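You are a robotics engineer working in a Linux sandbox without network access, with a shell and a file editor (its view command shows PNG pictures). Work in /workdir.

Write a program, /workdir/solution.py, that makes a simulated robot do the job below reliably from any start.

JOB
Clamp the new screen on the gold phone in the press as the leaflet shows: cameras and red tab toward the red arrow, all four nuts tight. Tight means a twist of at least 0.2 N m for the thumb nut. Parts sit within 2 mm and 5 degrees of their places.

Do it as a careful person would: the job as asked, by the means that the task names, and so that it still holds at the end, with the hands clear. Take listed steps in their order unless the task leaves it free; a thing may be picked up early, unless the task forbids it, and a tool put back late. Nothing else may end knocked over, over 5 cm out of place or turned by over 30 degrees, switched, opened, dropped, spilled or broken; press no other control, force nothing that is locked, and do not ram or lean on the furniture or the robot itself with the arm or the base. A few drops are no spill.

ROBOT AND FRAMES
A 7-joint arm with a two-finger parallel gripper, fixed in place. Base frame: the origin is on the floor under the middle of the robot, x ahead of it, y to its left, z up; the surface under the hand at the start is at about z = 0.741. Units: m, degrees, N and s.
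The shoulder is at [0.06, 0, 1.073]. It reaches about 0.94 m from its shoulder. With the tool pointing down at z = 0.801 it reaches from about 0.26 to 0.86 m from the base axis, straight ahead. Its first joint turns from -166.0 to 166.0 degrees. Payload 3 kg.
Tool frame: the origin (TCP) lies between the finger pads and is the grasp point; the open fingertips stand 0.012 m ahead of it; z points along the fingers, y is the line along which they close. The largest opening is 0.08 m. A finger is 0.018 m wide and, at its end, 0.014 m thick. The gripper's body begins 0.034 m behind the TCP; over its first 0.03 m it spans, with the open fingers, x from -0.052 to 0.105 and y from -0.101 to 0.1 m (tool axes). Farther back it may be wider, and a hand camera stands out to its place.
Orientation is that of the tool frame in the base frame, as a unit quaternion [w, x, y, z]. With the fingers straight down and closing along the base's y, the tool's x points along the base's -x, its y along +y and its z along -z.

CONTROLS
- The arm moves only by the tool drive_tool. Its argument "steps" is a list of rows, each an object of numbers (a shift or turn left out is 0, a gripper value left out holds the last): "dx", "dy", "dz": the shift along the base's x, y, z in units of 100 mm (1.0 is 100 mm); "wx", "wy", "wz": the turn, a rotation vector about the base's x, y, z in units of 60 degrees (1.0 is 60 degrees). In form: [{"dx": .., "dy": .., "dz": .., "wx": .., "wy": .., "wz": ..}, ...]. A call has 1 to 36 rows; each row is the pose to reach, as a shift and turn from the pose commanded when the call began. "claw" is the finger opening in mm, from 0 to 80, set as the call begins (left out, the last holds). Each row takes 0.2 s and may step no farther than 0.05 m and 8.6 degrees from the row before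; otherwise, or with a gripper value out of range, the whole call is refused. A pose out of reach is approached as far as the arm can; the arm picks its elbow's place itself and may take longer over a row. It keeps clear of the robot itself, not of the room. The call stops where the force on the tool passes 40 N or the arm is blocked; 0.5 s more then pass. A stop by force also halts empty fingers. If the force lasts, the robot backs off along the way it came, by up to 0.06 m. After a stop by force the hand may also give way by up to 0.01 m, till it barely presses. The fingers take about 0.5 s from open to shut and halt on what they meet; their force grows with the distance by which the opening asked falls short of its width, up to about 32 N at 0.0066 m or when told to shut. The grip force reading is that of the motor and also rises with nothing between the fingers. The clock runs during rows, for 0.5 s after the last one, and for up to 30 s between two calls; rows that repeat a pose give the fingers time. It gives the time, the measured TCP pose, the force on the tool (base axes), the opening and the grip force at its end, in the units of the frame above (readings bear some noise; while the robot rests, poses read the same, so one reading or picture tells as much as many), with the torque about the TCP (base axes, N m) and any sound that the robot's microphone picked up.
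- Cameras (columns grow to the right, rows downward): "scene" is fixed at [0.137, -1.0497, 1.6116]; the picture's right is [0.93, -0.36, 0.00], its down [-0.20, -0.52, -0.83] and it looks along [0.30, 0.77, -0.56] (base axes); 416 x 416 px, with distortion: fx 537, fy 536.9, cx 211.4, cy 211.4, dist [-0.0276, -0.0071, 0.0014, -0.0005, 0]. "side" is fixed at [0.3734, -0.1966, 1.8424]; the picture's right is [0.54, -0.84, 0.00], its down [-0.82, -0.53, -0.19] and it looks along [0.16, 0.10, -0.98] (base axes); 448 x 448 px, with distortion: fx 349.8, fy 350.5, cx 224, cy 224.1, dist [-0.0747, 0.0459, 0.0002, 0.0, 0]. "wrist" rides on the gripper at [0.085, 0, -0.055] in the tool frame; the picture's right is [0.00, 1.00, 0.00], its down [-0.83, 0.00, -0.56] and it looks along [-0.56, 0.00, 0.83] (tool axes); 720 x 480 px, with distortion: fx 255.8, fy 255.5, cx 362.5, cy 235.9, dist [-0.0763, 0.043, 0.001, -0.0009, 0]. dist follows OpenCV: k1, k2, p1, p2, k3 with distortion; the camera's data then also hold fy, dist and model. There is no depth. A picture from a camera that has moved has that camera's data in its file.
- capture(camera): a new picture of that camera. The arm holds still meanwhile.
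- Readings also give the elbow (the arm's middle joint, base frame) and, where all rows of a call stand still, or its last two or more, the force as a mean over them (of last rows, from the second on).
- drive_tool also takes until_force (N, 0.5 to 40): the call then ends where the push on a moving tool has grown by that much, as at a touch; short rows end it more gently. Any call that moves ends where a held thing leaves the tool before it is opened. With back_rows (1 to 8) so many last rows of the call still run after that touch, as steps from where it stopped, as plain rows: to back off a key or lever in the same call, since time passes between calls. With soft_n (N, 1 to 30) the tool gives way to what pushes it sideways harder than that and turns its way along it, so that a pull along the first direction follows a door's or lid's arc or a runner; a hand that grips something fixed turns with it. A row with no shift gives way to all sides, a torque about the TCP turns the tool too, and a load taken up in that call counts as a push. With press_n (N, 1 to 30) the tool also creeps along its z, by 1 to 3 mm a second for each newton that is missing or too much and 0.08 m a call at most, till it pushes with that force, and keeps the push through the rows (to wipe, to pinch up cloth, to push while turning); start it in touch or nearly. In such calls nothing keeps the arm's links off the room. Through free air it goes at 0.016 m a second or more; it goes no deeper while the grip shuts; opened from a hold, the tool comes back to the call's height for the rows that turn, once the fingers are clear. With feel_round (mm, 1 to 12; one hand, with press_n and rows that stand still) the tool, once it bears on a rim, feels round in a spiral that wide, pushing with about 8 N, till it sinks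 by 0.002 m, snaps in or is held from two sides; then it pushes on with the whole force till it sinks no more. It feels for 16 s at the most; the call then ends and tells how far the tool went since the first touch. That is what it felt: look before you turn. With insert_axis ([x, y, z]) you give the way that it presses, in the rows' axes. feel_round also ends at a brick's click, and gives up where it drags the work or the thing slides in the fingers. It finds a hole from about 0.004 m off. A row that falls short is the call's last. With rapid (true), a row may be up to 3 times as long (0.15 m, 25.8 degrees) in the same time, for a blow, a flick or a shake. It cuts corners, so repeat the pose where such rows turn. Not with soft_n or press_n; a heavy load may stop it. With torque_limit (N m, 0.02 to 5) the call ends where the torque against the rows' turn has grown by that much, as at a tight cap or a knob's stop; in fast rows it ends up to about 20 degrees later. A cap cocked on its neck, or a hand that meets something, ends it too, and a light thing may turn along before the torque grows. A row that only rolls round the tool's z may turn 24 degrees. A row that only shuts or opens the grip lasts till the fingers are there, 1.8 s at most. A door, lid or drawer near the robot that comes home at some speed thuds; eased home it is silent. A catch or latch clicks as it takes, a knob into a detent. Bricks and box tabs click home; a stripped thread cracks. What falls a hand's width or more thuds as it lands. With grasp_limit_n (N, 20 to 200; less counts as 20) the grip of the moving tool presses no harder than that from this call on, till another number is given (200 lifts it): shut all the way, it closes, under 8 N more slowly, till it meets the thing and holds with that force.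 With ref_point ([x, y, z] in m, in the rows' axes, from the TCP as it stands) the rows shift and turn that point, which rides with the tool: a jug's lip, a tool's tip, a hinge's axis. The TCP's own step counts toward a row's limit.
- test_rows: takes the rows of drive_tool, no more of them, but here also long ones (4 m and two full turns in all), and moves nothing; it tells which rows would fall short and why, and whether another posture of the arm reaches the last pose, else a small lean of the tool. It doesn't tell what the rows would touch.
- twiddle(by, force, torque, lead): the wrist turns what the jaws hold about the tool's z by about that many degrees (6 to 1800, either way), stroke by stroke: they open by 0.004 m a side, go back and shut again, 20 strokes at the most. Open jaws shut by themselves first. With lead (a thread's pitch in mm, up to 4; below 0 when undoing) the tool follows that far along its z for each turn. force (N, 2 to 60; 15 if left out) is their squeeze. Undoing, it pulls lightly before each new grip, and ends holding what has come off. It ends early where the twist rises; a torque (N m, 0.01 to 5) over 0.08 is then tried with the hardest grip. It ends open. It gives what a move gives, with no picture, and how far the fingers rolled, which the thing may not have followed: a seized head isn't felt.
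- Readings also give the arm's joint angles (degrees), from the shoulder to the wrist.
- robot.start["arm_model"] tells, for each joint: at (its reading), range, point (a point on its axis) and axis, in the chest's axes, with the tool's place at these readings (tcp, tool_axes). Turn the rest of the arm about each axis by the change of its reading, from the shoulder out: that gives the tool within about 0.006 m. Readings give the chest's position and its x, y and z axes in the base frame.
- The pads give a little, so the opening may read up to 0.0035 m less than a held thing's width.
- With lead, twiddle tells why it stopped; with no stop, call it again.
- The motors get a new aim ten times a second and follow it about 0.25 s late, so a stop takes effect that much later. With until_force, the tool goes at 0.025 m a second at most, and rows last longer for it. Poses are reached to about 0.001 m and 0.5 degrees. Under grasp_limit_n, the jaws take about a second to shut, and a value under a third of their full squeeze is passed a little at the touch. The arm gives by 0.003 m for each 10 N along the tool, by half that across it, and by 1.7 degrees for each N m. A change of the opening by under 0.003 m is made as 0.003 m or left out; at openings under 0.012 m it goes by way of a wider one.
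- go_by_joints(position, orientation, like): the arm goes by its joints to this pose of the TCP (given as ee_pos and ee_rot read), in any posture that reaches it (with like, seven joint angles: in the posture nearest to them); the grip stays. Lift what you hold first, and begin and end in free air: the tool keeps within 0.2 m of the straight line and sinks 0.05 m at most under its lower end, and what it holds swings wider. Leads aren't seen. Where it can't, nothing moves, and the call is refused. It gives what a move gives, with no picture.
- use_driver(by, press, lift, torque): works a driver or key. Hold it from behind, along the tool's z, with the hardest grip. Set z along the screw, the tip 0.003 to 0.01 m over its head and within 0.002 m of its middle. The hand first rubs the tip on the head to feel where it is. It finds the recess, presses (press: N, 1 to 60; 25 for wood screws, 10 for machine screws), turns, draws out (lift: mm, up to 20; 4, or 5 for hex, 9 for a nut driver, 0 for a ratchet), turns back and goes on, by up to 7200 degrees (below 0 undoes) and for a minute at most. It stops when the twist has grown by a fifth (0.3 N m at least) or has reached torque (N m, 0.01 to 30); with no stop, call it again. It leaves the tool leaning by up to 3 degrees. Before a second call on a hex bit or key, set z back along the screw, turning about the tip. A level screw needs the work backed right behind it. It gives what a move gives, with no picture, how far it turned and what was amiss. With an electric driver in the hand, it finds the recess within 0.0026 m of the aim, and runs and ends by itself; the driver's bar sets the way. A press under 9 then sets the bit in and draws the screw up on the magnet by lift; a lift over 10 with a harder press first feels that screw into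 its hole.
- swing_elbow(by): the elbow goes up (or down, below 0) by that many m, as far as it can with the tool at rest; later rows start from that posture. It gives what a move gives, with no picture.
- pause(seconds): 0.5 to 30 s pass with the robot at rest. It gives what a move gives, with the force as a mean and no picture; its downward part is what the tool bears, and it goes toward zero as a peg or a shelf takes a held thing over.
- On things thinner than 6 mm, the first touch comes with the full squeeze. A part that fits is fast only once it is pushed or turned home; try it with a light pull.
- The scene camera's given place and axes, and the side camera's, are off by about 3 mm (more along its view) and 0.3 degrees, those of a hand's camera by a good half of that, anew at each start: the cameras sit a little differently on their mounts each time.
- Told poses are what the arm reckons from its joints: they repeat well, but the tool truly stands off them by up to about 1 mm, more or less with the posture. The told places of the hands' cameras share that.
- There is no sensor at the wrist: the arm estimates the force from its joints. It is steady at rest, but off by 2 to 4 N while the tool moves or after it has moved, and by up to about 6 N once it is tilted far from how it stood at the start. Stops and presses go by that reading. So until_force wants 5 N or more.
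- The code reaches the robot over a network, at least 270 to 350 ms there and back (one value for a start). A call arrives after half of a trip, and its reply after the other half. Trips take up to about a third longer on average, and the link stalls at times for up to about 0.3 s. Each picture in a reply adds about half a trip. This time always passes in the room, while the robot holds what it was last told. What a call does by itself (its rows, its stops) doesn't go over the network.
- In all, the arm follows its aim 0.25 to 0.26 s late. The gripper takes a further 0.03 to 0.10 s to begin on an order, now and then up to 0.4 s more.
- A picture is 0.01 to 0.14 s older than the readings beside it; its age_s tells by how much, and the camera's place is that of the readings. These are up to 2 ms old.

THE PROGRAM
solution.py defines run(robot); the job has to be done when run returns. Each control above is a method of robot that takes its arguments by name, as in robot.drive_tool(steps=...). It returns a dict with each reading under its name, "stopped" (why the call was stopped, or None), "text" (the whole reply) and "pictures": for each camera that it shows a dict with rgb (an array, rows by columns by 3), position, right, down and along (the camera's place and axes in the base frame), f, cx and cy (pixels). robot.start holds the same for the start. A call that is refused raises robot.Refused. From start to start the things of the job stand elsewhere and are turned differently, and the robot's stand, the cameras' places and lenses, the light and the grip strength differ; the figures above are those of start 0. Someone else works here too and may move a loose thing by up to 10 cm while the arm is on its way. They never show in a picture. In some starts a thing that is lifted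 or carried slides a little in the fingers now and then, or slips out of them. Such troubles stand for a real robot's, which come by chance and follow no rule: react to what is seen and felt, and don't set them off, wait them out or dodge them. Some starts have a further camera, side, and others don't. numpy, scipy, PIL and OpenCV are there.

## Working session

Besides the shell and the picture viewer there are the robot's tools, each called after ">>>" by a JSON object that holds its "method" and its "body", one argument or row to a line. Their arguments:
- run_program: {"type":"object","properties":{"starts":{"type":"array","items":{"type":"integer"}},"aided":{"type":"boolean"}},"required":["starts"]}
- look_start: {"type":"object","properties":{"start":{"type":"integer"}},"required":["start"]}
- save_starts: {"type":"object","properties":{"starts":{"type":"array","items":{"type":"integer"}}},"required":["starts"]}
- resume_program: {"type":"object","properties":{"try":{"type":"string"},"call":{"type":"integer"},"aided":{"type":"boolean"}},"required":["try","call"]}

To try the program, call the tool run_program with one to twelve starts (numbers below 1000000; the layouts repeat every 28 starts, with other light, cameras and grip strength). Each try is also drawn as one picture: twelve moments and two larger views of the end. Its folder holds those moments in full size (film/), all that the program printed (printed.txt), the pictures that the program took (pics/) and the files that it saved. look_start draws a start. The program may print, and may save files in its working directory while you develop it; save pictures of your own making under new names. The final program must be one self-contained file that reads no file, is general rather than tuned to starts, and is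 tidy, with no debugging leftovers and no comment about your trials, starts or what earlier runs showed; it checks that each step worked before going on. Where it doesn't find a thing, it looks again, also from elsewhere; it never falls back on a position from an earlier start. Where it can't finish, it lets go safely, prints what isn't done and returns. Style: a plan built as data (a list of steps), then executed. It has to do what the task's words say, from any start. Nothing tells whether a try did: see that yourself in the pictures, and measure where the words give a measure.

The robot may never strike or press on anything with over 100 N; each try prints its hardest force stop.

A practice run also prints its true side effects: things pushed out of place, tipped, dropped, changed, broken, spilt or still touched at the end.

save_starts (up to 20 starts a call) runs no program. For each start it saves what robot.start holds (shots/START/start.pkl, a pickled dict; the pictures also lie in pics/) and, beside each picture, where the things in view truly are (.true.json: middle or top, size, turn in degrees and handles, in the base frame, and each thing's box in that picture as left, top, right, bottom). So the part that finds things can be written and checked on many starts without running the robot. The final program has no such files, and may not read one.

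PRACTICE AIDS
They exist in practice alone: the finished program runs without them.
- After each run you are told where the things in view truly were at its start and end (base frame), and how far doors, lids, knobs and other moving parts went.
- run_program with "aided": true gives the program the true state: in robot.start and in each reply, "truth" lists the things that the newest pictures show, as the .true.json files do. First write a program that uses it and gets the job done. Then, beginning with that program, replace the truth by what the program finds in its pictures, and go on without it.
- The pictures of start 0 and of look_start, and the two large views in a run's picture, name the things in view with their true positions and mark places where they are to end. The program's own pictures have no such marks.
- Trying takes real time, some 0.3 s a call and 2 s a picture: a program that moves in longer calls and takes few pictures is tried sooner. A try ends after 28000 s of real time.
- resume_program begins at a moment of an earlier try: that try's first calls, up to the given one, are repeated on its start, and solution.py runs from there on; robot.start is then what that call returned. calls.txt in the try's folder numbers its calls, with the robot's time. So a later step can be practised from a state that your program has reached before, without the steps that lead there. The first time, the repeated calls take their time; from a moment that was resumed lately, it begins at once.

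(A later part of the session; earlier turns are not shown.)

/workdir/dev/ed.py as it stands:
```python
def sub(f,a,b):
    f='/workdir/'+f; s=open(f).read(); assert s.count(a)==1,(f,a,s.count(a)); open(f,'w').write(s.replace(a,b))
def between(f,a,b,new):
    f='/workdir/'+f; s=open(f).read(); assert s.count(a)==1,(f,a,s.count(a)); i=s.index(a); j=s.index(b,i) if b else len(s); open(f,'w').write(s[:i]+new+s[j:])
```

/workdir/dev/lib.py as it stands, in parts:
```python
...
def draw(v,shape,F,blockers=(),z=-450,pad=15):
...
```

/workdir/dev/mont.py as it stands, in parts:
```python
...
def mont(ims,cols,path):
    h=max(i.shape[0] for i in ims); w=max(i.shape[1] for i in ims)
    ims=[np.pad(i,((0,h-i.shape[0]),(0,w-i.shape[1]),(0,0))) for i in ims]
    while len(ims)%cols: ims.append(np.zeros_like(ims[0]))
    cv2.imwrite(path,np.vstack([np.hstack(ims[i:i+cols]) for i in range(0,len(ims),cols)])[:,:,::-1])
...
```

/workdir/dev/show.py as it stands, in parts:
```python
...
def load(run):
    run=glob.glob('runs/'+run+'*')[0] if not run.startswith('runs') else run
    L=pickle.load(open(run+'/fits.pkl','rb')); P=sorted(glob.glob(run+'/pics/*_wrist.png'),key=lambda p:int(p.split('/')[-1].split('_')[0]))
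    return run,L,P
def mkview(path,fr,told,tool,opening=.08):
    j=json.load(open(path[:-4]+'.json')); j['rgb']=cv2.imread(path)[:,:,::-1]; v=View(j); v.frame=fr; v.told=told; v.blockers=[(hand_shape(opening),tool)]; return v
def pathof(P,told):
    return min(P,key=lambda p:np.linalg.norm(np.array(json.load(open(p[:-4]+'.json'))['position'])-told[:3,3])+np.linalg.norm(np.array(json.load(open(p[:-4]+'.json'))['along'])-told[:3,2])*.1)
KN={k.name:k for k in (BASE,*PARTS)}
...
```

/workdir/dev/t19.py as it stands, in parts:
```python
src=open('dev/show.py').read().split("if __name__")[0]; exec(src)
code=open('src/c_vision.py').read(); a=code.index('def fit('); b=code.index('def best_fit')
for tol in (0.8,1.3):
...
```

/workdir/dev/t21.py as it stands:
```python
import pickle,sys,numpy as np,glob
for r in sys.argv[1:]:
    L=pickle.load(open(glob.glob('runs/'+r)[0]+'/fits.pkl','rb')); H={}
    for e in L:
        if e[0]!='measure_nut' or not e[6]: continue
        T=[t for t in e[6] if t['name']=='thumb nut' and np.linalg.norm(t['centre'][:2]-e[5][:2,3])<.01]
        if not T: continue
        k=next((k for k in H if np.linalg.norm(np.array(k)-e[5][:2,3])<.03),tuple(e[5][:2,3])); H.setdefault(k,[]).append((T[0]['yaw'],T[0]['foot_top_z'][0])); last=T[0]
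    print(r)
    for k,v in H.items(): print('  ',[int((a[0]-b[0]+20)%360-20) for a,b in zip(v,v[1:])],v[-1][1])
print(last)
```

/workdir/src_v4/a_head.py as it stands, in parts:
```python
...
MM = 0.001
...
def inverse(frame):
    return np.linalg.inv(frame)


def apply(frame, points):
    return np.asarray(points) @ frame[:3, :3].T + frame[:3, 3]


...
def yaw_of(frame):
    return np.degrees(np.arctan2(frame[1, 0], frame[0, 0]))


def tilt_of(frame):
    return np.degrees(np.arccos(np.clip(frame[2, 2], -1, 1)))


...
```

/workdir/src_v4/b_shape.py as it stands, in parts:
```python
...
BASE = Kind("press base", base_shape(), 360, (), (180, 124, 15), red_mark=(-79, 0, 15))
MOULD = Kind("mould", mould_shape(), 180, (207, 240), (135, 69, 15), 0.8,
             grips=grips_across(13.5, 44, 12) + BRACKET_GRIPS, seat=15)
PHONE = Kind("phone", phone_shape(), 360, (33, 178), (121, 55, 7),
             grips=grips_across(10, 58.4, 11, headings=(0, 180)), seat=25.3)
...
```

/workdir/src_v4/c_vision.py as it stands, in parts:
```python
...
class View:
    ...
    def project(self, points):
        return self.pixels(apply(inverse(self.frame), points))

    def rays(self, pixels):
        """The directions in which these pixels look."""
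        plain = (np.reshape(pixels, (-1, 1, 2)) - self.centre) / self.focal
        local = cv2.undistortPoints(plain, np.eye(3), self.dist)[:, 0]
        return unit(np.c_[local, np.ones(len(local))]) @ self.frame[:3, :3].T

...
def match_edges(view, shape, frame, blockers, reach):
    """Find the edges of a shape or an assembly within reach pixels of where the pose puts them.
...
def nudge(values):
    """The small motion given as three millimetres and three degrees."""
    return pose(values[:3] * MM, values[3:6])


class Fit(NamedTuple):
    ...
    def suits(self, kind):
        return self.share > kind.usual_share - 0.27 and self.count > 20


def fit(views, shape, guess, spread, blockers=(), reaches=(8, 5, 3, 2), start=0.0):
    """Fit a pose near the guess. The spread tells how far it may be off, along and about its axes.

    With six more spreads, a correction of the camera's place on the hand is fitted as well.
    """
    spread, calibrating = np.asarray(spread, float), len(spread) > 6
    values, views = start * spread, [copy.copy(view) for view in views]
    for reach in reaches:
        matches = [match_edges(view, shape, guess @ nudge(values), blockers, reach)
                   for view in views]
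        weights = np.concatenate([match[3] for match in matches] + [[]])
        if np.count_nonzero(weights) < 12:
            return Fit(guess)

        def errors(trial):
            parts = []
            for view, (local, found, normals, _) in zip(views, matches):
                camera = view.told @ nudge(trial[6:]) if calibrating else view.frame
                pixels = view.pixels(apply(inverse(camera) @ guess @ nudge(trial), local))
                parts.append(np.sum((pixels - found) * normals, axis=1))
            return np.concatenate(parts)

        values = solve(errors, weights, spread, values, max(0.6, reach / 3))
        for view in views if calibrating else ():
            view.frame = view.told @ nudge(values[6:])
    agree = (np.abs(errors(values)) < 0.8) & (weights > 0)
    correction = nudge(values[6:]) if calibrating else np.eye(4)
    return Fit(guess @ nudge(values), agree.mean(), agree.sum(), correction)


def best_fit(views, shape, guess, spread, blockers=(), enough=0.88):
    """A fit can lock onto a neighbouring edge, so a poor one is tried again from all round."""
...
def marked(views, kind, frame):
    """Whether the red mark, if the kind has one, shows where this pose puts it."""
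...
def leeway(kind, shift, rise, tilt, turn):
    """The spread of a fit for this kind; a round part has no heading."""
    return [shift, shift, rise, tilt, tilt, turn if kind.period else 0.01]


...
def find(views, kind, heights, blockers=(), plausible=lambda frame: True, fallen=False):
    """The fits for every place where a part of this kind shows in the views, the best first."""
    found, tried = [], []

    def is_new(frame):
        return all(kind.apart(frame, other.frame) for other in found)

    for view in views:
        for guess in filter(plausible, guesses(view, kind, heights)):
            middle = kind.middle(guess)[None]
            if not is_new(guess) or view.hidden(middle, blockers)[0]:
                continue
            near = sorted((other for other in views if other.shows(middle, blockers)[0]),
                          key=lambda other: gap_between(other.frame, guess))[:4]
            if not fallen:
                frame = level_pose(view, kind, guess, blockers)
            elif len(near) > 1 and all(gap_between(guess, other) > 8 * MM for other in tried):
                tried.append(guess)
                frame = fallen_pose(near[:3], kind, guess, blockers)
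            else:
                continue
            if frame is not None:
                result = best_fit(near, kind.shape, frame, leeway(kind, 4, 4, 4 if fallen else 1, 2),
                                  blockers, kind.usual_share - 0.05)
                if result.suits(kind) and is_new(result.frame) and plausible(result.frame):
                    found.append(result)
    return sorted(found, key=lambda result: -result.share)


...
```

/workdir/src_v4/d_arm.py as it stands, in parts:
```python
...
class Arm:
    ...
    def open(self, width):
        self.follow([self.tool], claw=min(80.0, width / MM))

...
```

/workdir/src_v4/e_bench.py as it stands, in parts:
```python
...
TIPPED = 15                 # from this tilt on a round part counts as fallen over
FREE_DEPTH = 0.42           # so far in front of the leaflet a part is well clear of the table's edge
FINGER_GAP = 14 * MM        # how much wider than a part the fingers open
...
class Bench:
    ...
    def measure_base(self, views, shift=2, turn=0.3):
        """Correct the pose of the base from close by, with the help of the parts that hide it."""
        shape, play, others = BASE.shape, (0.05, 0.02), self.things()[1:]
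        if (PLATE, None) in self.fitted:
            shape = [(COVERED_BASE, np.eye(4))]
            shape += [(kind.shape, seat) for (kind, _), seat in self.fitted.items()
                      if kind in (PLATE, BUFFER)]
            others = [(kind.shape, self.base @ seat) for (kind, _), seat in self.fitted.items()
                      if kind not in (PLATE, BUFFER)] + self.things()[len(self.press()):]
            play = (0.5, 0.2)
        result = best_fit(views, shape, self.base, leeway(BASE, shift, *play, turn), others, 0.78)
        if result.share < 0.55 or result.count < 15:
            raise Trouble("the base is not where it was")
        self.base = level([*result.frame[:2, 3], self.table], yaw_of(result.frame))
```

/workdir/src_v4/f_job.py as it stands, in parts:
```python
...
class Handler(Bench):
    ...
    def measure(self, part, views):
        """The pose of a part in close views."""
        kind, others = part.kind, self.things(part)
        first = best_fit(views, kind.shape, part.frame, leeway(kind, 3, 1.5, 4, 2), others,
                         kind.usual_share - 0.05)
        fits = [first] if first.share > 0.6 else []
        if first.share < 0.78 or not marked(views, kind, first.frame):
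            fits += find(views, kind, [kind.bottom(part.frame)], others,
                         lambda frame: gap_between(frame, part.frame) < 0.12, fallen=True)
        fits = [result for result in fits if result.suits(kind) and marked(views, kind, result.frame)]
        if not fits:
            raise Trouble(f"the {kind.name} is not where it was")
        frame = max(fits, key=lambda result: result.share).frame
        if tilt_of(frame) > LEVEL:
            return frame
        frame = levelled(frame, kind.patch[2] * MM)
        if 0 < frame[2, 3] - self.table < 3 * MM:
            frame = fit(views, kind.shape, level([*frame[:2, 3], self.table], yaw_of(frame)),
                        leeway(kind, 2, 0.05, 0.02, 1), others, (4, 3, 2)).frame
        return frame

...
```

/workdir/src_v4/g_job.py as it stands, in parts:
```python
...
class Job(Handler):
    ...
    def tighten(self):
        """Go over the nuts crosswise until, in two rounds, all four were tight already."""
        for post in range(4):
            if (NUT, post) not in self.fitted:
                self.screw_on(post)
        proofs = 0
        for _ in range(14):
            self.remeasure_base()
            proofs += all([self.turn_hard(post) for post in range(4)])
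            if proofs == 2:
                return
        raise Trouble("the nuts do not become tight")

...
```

View /workdir/view/a.png

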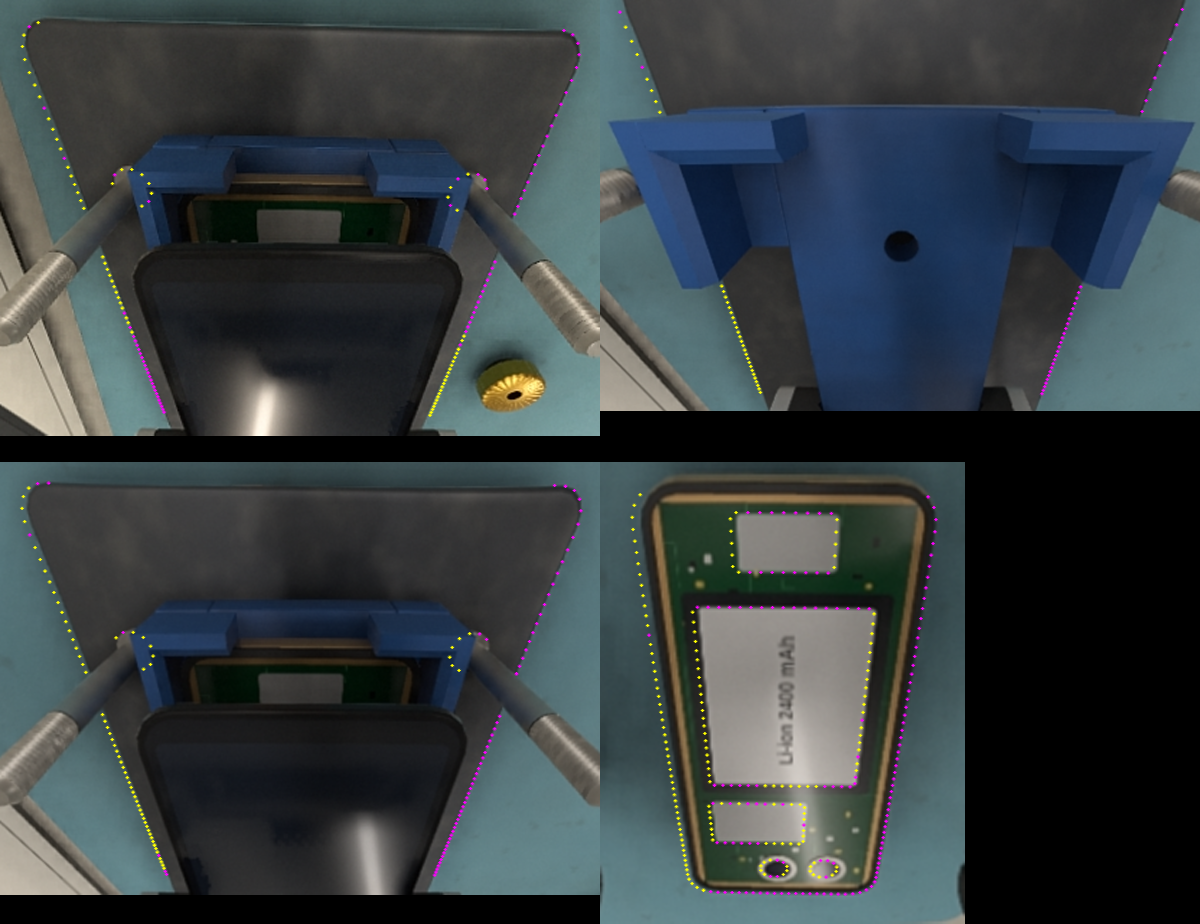

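```bash
cd /workdir && cat dev/st.py; python3 - <<'E'
exec(open('dev/ed.py').read())
sub('src/c_vision.py','''    agree = (np.abs(errors(values)) < 0.8) & (weights > 0)
    correction = nudge(values[6:]) if calibrating else np.eye(4)
    return Fit(guess @ nudge(values), agree.mean(), agree.sum(), correction)
''','''    frame = guess @ nudge(values)
    scales = np.concatenate([view.scale(apply(frame, match[0]))
                             for view, match in zip(views, matches)])
    agree = (np.abs(errors(values)) < np.maximum(0.8, 0.35 * MM * scales)) & (weights > 0)
    correction = nudge(values[6:]) if calibrating else np.eye(4)
    return Fit(frame, agree.mean(), agree.sum(), correction)
''')
sub('src/c_vision.py','''    def rays(self, pixels):''','''    def scale(self, points):
        """How many pixels make a metre at these points."""
        return self.focal[0] / np.maximum(apply(inverse(self.frame), points)[:, 2], 0.03)

    def rays(self, pixels):''')
E
cat > dev/t26.py <<'E'
exec(open('dev/show.py').read().split("if __name__")[0])
for r,n in (('032_start135',23),('032_start135',62),('032_start135',36),('032_start139',36),('032_start139',35),('032_start137',18),('032_start137',52),('032_start137',34),('029_start120',78),('029_start119',57),('029_start119',93)):
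    run,L,P=load(r)
    for e in [e for e in L if e[1]==n]:
        who,n,vs,names,guess,res,truth=e; k=KN[names[0]]
        V=[mkview(P[n] if len(vs)==1 else pathof(P,x[1]),*x[:3],*x[3:]) for x in vs]
        h=[x for x in L if x[1]==n and x[0]=='measure_held']
        if who=='measure_base': V[0].blockers.append((KN[h[-1][3][0]].shape,h[-1][5]))
        for sp in {'measure_held':[[4,2,3,1,4,1]],'measure_base':[leeway(BASE,2,.05,.02,.3)],'measure':[leeway(k,3,1.5,4,2),leeway(k,3,3,4,2)]}[who]:
            f=best_fit(V,k.shape,guess,sp,(),k.usual_share-.05); d=inverse(res)@f.frame
            W=np.concatenate([match_edges(v,k.shape,f.frame,(),2)[3] for v in V])
            print(r,n,who,k.name,'%.2f n%d found %.2f'%(f.share,f.count,(W>0).mean()),(d[:3,3]*1e3).round(1))
E
python3 dev/t26.py
```

```text
exec(open('dev/off.py').read())
def state(run,i):
    ST=pickle.load(open(glob.glob('runs/'+run+'*')[0]+'/states.pkl','rb'))
    s=ST[i][1] if isinstance(i,int) else [x for t,x in ST if i in t][0]
    K={k.name:k for k in PARTS}; job=Job.__new__(Job)
    job.base,job.home,job.leaflet,job.ground=s['base'],s['home'],s['leaflet'],s['ground']
    job.loose=[Part(K[k],f) for k,f in s['loose']]; job.rests=[(REST,f) for f in s['rests']]; job.fitted={(K[k],p):f for (k,p),f in s['fitted'].items()}
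    job.held=None; return job
032_start135 23 measure_held mould 0.78 n191 found 0.80 [0. 0. 0.]
032_start135 62 measure_held mould 0.71 n174 found 0.77 [-0.  0.  0.]
032_start135 36 measure_held mould 0.70 n172 found 0.76 [-0.   0.   0.1]
032_start139 36 measure_held screen 0.97 n134 found 1.00 [-0.  0.  0.]
032_start139 36 measure_base press base 0.52 n68 found 0.89 [0.  0.1 0. ]
032_start139 35 measure_held screen 0.99 n137 found 1.00 [-0.  0.  0.]
032_start139 35 measure_base press base 0.53 n40 found 0.92 [-0.1 -0.1 -0. ]
032_start137 18 measure_held mould 0.80 n198 found 0.87 [ 0. -0.  0.]
032_start137 18 measure_base press base 0.57 n39 found 0.96 [-0.  0.  0.]
032_start137 52 measure_held screen 1.00 n139 found 1.00 [ 0.  0. -0.]
032_start137 52 measure_base press base 0.55 n73 found 0.84 [-0.2 -0.6 -0. ]
032_start137 34 measure phone 0.60 n352 found 0.90 [0. 0. 0.]
032_start137 34 measure phone 0.60 n352 found 0.90 [-0. -0. -0.]
029_start120 78 measure_held buffer 0.66 n25 found 0.89 [0. 0. 0.]
029_start120 78 measure_held buffer 0.66 n25 found 0.89 [ 0.5 -0.4 -0.6]Traceback (most recent call last):
  File "/workdir/dev/t26.py", line 5, in <module>
    who,n,vs,names,guess,res,truth=e; k=KN[names[0]]
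                                           ~~~~~^^^
IndexError: list index out of range
```

```bash
cd /workdir && sed -n 12,42p runs/032_start137/debug.txt | cut -c1-200; cat > dev/t27.py <<'E'
exec(open('dev/show.py').read().split("if __name__")[0])
np.set_printoptions(linewidth=200,suppress=True)
run,L,P=load('032_start137')
e=[e for e in L if e[1]==18 and e[0]=='measure_base'][0]; v=mkview(P[18],*e[2][0][:3],*e[2][0][3:]); h=[x for x in L if x[1]==18 and x[0]=='measure_held']; v.blockers.append((MOULD.shape,h[-1][5]))
l,p,n,w=match_edges(v,BASE.shape,e[5],(),4); q=v.project(apply(e[5],l)); print(np.sum((p-q)*n,1).round(1)); print([t for t in e[6] if 'base' in t['name']][0]['centre'],e[5][:3,3])
e=[e for e in L if e[1]==34 and e[0]=='measure'][0]; ims=[]
print([ (t['centre'],t['foot_top_z'],t['tilt'],t['yaw']) for t in e[6] if 'gold' in t['name'] or t['name']=='phone'],e[5][:3,3],yaw_of(e[5]),tilt_of(e[5]))
for x in e[2]:
    v=mkview(pathof(P,x[1]),*x[:3],*x[3:]); f=best_fit([v],PHONE.shape,e[5],[3,3,3,2,2,2]); print(f.share,f.count,f.frame[:3,3],tilt_of(f.frame)); ims.append(draw(v,PHONE.shape,e[5],z=-500))
mont(ims,2,'view/a.png')
E
python3 dev/t27.py
```

```text
    took mould cost 3.0 grip [12.0, 0.0, 13.5] tilt 0 twist 16 r 0.759 op 43.4
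      #42 p17 measure_held 0.75 n187 d[-0.5, 0.2, 0.2] r[0.2, -0.2, 0.1]
      #42 p17 measure_base 0.91 n137 d[-0.2, 0.0, -0.0] r[-0.0, -0.0, 0.1]
      #44 p18 measure_held 0.75 n186 d[-0.0, 0.0, 0.0] r[0.2, -0.0, 0.0]
      #44 p18 measure_base 0.54 n37 d[0.0, 0.3, -0.0] r[-0.0, -0.0, 0.1]
Trouble with the step 'set the mould on the two pins': the base is not where it was.
      #48 drive_tool t102 z753.7 F[0.6, -0.7, -0.8] op43.4 | stopped in row 12: the force on the tool changed by as much as was asked; t 
    laid [699.4, 397.8, 740.4] y93.7 t0.4
      #56 p20 measure_base 0.99 n530 d[0.3, 0.0, 0.0] r[0.0, 0.0, -0.1]
    base [669.8, 136.9, 740.9] y-102.7 t0.0 short -19.9
      #59 swing_elbow t120 z1000.6 F[0.6, -1.0, -1.4] op79.9 |   0 None [23.0, -10.3]
    parts [('phone', '[526.5, 376.0, 756.3] y-98.8 t1.0'), ('screen', '[613.7, 336.2, 756.6] y-93.1 t0.7'), ('buffer', '[515.2, 272.4, 740.9] y121.2 t0.0'), ('nut', '[482.3, -64.8, 740.9] y32.9 t0.0')
== #69 t133 cpu41 set the mould on the two pins
      #73 p28 measure 0.90 n657 d[-0.5, 0.6, -0.3] r[0.0, -0.4, 0.2]
    seen [699.6, 398.5, 740.6] y93.8 t0.0 [(0.742, 0)]
    took mould cost 3.0 grip [12.0, 0.0, 13.5] tilt 0 twist 16 r 0.759 op 43.4
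      #82 p29 measure_held 0.71 n175 d[-0.5, 0.2, 0.0] r[-0.1, -0.3, -0.1]
      #82 p29 measure_base 0.97 n145 d[-0.3, -0.1, -0.0] r[-0.0, 0.0, 0.1]
      #84 p30 measure_held 0.74 n184 d[0.0, -0.0, -0.0] r[0.2, 0.0, -0.0]
      #84 p30 measure_base 0.55 n37 d[0.5, 0.3, -0.0] r[0.0, -0.0, 0.1]
      #86 drive_tool t178 z773.5 F[0.2, -0.6, -1.7] op43.4 | stopped in row 11: the force on the tool changed by as much as was asked; t 
      #87 p31 measure_held 0.69 n172 d[0.1, 0.0, 0.0] r[-0.0, 0.0, 0.0]
      offset 0.3 over 4.5 turn 0.3
      #90 p32 put_in 0.84 n309 d[-0.7, 0.6, 0.3] r[0.0, -0.2, -0.2]
      offset 0.9 over 0.3 turn 0.2
      offset 0.9 over 0.3 turn 0.2
== #90 t183 cpu44 lay the phone in the mould, cameras toward the arrow
      #96 p34 measure 0.60 n352 d[0.9, -1.0, -0.1] r[-0.9, -0.5, 0.1]
Trouble with the step 'lay the phone in the mould, cameras toward the arrow': the phone is not where it was.
      #99 swing_elbow t200 z911.0 F[1.3, -2.1, -0.9] op79.9 |   0 None [16.2, -35.6]
      #103 p36 measure_base 0.99 n449 d[-0.3, -0.1, -0.0] r[0.0, -0.0, -0.2]
[-0.5  1.9  2.1  1.  -4.  -4.  -4.  -4.  -3.8 -2.2 -2.1 -1.8 -2.  -2.  -2.  -1.9 -1.8 -1.7 -1.8 -1.6 -1.5 -1.7 -1.6 -1.5 -1.3 -1.6 -1.4 -1.2 -1.2 -1.2 -1.2 -1.3 -1.4 -1.4 -0.  -0.1 -0.1 -0.   0.
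  0.1 -0.1 -0.1  0.   0.1 -0.  -0.   0.1  0.  -0.1 -0.2  0.1 -0.1  0.  -0.1  0.  -0.1  0.  -0.1 -0.  -0.1 -0.  -0.   0.  -0.   0.1 -0.1 -0.   0. ]
[0.669, 0.136, 0.78] [0.67010583 0.13709016 0.74090844]
[([0.526, 0.375, 0.76], [0.756, 0.764], 0, -99.0)] [0.52546532 0.3751803  0.75620137] -98.72592034611426 0.32514447877338704
0.9725085910652921 283 [0.52622984 0.37782091 0.75440534] 0.8122514991005476
0.9593220338983051 283 [0.52490174 0.37658434 0.75403356] 0.6603509593384728
```

```bash
cd /workdir && n=$(grep -n "thread does not" runs/032_start139/debug.txt | head -1 | cut -d: -f1); sed -n "$((n-16)),$((n+30))p" runs/032_start139/debug.txt | cut -c1-170; python3 dev/t21.py 032_start124 032_start133 032_start138 032_start139 032_start130 | cut -c1-200 | head -26
```

```text
      #535 p116 measure_nut 1.00 n84 d[-0.1, -0.2, 0.1] r[0.0, -0.0, 0.0]
      offset 0.2 over 0.1 turn 0.0
    nut 2 70.7 [('pressure ', 0.788, 0), ('thumb nut', 0.813, 0), ('thumb nut', 0.813, 0), ('thumb nut', 0.813, 0)]
== #535 t1053 cpu109 screw a nut onto post 4
      #541 p118 measure 0.14 n25 d[1.6, -0.1, -0.4] r[1.1, 0.5, 0.0]
      #545 p120 measure 0.95 n160 d[0.0, -0.6, 0.3] r[-0.5, -0.1, 0.0]
    seen [547.7, 164.7, 740.5] y0.2 t0.0 [(0.742, 0)]
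    took nut cost 0.8 grip [0.0, 0.0, 15.5] tilt 0 twist -4 r 0.515 op 25.7
      #555 p121 measure_held 1.00 n52 d[-0.2, -0.0, 0.6] r[0.0, -0.6, 0.0]
      #555 p121 measure_held 0.98 n51 d[0.6, -0.0, 0.0] r[-0.0, -0.8, 0.0]
      #555 p121 measure_base 0.93 n244 d[-0.1, -0.5, 0.2] r[-0.1, 0.1, 0.0]
      #557 p122 measure_held 1.00 n52 d[-0.8, -0.0, 0.6] r[0.0, 0.2, 0.0]
      #557 p122 measure_held 1.00 n52 d[0.0, -0.0, 0.0] r[0.0, -0.3, 0.0]
      #557 p122 measure_base 0.91 n236 d[0.5, 0.1, 0.0] r[-0.2, 0.1, 0.0]
      #559 drive_tool t1092 z832.4 F[0.0, -0.8, 1.5] op26.1 | stopped in row 7: the force on the tool changed by as much as was asked; th 
      offset 0.9 over 0.7 turn 0.1
Trouble with the step 'screw a nut onto post 4': the thread does not take the nut.
      #564 swing_elbow t1106 z852.8 F[-0.4, -0.1, 0.2] op26.1 |   0 None [-25.6, 51.0]
      #567 drive_tool t1116 z755.1 F[0.2, -1.1, 0.5] op25.4 | stopped in row 14: the force on the tool changed by as much as was asked; t 
    laid [549.0, 165.3, 739.4] y60.4 t0.9
      #575 p124 measure_base 0.94 n644 d[0.2, 0.2, 0.4] r[0.1, -0.1, 0.0]
    base [746.7, 110.9, 740.5] y-81.2 t0.0 short -0.5
    parts []
== #587 t1146 cpu116 screw a nut onto post 4
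      #591 p132 measure 0.90 n152 d[-0.0, 0.8, 0.4] r[-0.1, 0.7, -0.0]
    seen [549.4, 168.5, 740.5] y99.1 t0.0 [(0.742, 0)]
    took nut cost 0.8 grip [0.0, 0.0, 15.5] tilt 0 twist 5 r 0.518 op 26.1
      #601 p133 measure_held 0.96 n50 d[0.1, 0.0, 0.5] r[0.2, -0.5, 0.0]
      #601 p133 measure_held 0.94 n49 d[0.7, 0.0, 0.0] r[0.0, -0.6, 0.0]
      #601 p133 measure_base 0.92 n239 d[-0.5, -0.3, 0.0] r[-0.1, 0.1, -0.0]
      #603 p134 measure_held 1.00 n52 d[-0.6, -0.0, 0.4] r[0.2, 0.0, 0.0]
      #603 p134 measure_held 0.94 n48 d[0.0, -0.0, 0.0] r[0.0, -0.3, 0.0]
      #603 p134 measure_base 0.90 n231 d[-0.0, -0.3, -0.1] r[-0.2, 0.1, 0.0]
      #605 drive_tool t1176 z832.2 F[0.8, -0.6, 1.6] op25.4 | stopped in row 7: the force on the tool changed by as much as was asked; th 
      offset 0.5 over -0.1 turn 0.3
      #608 drive_tool t1186 z832.0 F[0.1, -2.4, -0.2] op25.4 | stopped in row 5: the force on the tool changed by as much as was asked; th 
      #615 p135 measure_nut 1.00 n84 d[-0.1, -0.0, -0.2] r[0.0, -0.0, -0.0]
      offset 0.1 over -0.2 turn 0.0
    nut 3 74.8 [('pressure ', 0.788, 0), ('thumb nut', 0.813, 0), ('thumb nut', 0.813, 0), ('thumb nut', 0.817, 0), ('thumb nut', 0.813, 0)]
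      #638 p136 measure_nut 1.00 n84 d[0.1, -0.3, -0.1] r[0.0, 0.0, 0.0]
      offset 0.3 over -0.1 turn 0.0
    nut 3 70.6 [('pressure ', 0.788, 0), ('thumb nut', 0.813, 0), ('thumb nut', 0.813, 0), ('thumb nut', 0.813, 0), ('thumb nut', 0.813, 0)]
== #638 t1264 cpu120 tighten the four nuts crosswise
      #643 p138 measure_base 0.92 n493 d[0.4, 0.4, -0.1] r[0.1, -0.1, -0.0]
    base [746.5, 111.0, 740.5] y-81.2 t0.0 short -0.7
      #646 p139 measure_nut 0.98 n82 d[-0.2, -0.4, 0.3] r[0.0, -0.0, -0.0]
      offset 0.5 over 0.3 turn 0.0
032_start124
   [167, 0, 179, 109] 0.811
   [2, 0, 111, 36] 0.811
   [-5, 0, 146, 57] 0.811
   [179, 0, 179, 81] 0.812
032_start133
   [4, 0, 158, 138, 132, 57] 0.811
   [182, 0, 129, 179, 54, -4] 0.811
   [1, 0, 180, 125, 181, 97] 0.811
   [-7, 0, 180, 115, 174, 18] 0.811
032_start138
   [183, 0, 137, 169, 20, 76] 0.811
   [180, 0, 181, 106, -8, 33] 0.811
   [191, 0, 180, 146, 120, 5] 0.811
   [2, 0, 180, 182, 108, 29] 0.811
032_start139
   [182, 0, 113, 181, 180, 173, 63] 0.811
   [2, -1, 115, 181, 180, 13, 7] 0.811
   [0, 0, 180, 180, 135, 11, 52] 0.811
   [1, 0, 179, 179, 117, 21, 8] 0.811
032_start130
   [179, 0, 180, 164, 63] 0.811
   [184, 0, 180, 63, 40] 0.811
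   [185, 1, 179, 179, 53] 0.811
   [180, 0, 179, 90, 39] 0.811
{'name': 'thumb nut', 'centre': [0.754, -0.001, 0.819], 'size': [0.027, 0.026, 0.015], 'yaw': -43.0, 'tilt': 0, 'foot_top_z': [0.811, 0.826]}
```

```bash
cd /workdir && python3 - <<'E'
exec(open('dev/ed.py').read())
sub('src/e_bench.py','if result.share < 0.55 or result.count < 15:','if result.share < 0.45 or result.count < 15:')
sub('src/f_job.py','''        fits = [first] if first.share > 0.6 else []
        if first.share < 0.78 or not marked(views, kind, first.frame):
''','''        fits = [first] if first.share > 0.6 else []
        if first.share < 0.7 and kind.period:
            fits.append(best_fit(views[-1:], kind.shape, first.frame, leeway(kind, 2, 2, 0.5, 1),
                                 others))
        if first.share < 0.78 or not marked(views, kind, first.frame):
''')
sub('src/f_job.py','''        """The pose of a part in close views."""''','''        """The pose of a part in close views; where they disagree on a large one, in the last."""''')
sub('src/f_job.py','''        fits = [result for result in fits if result.suits(kind) and marked(views, kind, result.frame)]
''','''        fits = [result for result in fits
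                if result.suits(kind) and marked(views, kind, result.frame)]
''')
sub('src/g_job.py','until, in two rounds, all four','until, in three rounds, all four')
sub('src/g_job.py','for _ in range(14):','for _ in range(16):')
sub('src/g_job.py','if proofs == 2:','if proofs == 3:')
E
awk 'length>100{print FILENAME":"FNR": "length}' src/*.py; grep -h " measure " runs/027_start100/debug.txt runs/032_start128/debug.txt | awk '$4<0.7' | head -20
```

```text
src/c_vision.py:302: 101
src/e_bench.py:9: 101
      #15 p4 measure 0.31 n140 d[0.7, 0.3, 0.2] r[-4.6, 0.3, 0.2]
      #19 p6 measure 0.65 n190 d[-0.5, 0.5, 0.2] r[-0.1, -0.4, 0.1]
      #29 p8 measure 0.34 n155 d[1.4, -1.2, -0.3] r[0.9, -2.2, 1.1]
      #43 p12 measure 0.35 n158 d[0.1, -0.9, -0.0] r[0.8, -0.8, -0.7]
```

```bash
cd /workdir && python3 - <<'E'
exec(open('dev/ed.py').read())
sub('src/f_job.py','''        if first.share < 0.7 and kind.period:
            fits.append(best_fit(views[-1:], kind.shape, first.frame, leeway(kind, 2, 2, 0.5, 1),
                                 others))
''','')
sub('src/f_job.py','''        fits = [result for result in fits
''','''        if kind.period and first.share > 0.5 and not any(result.suits(kind) for result in fits):
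            fits.append(best_fit(views[-1:], kind.shape, first.frame, leeway(kind, 2, 2, 0.5, 1),
                                 others))
        fits = [result for result in fits
''')
sub('src/f_job.py','''"""The pose of a part in close views; where they disagree on a large one, in the last."""''','''"""The pose of a part in close views, or in the last where they just miss agreeing."""''')
sub('src/c_vision.py','''                result = best_fit(near, kind.shape, frame, leeway(kind, 4, 4, 4 if fallen else 1, 2),
                                  blockers, kind.usual_share - 0.05)
''','''                spread = leeway(kind, 4, 4, 4 if fallen else 1, 2)
                result = best_fit(near, kind.shape, frame, spread, blockers,
                                  kind.usual_share - 0.05)
''')
sub('src/e_bench.py',"# so far in front of the leaflet a part is well clear of the table's edge","# so far in front of the leaflet a part is clear of the table's edge")
E
awk 'length>100{print FILENAME":"FNR": "length}' src/*.py; ./mk.sh dev/dbg.py
```

```text
(no output)
```

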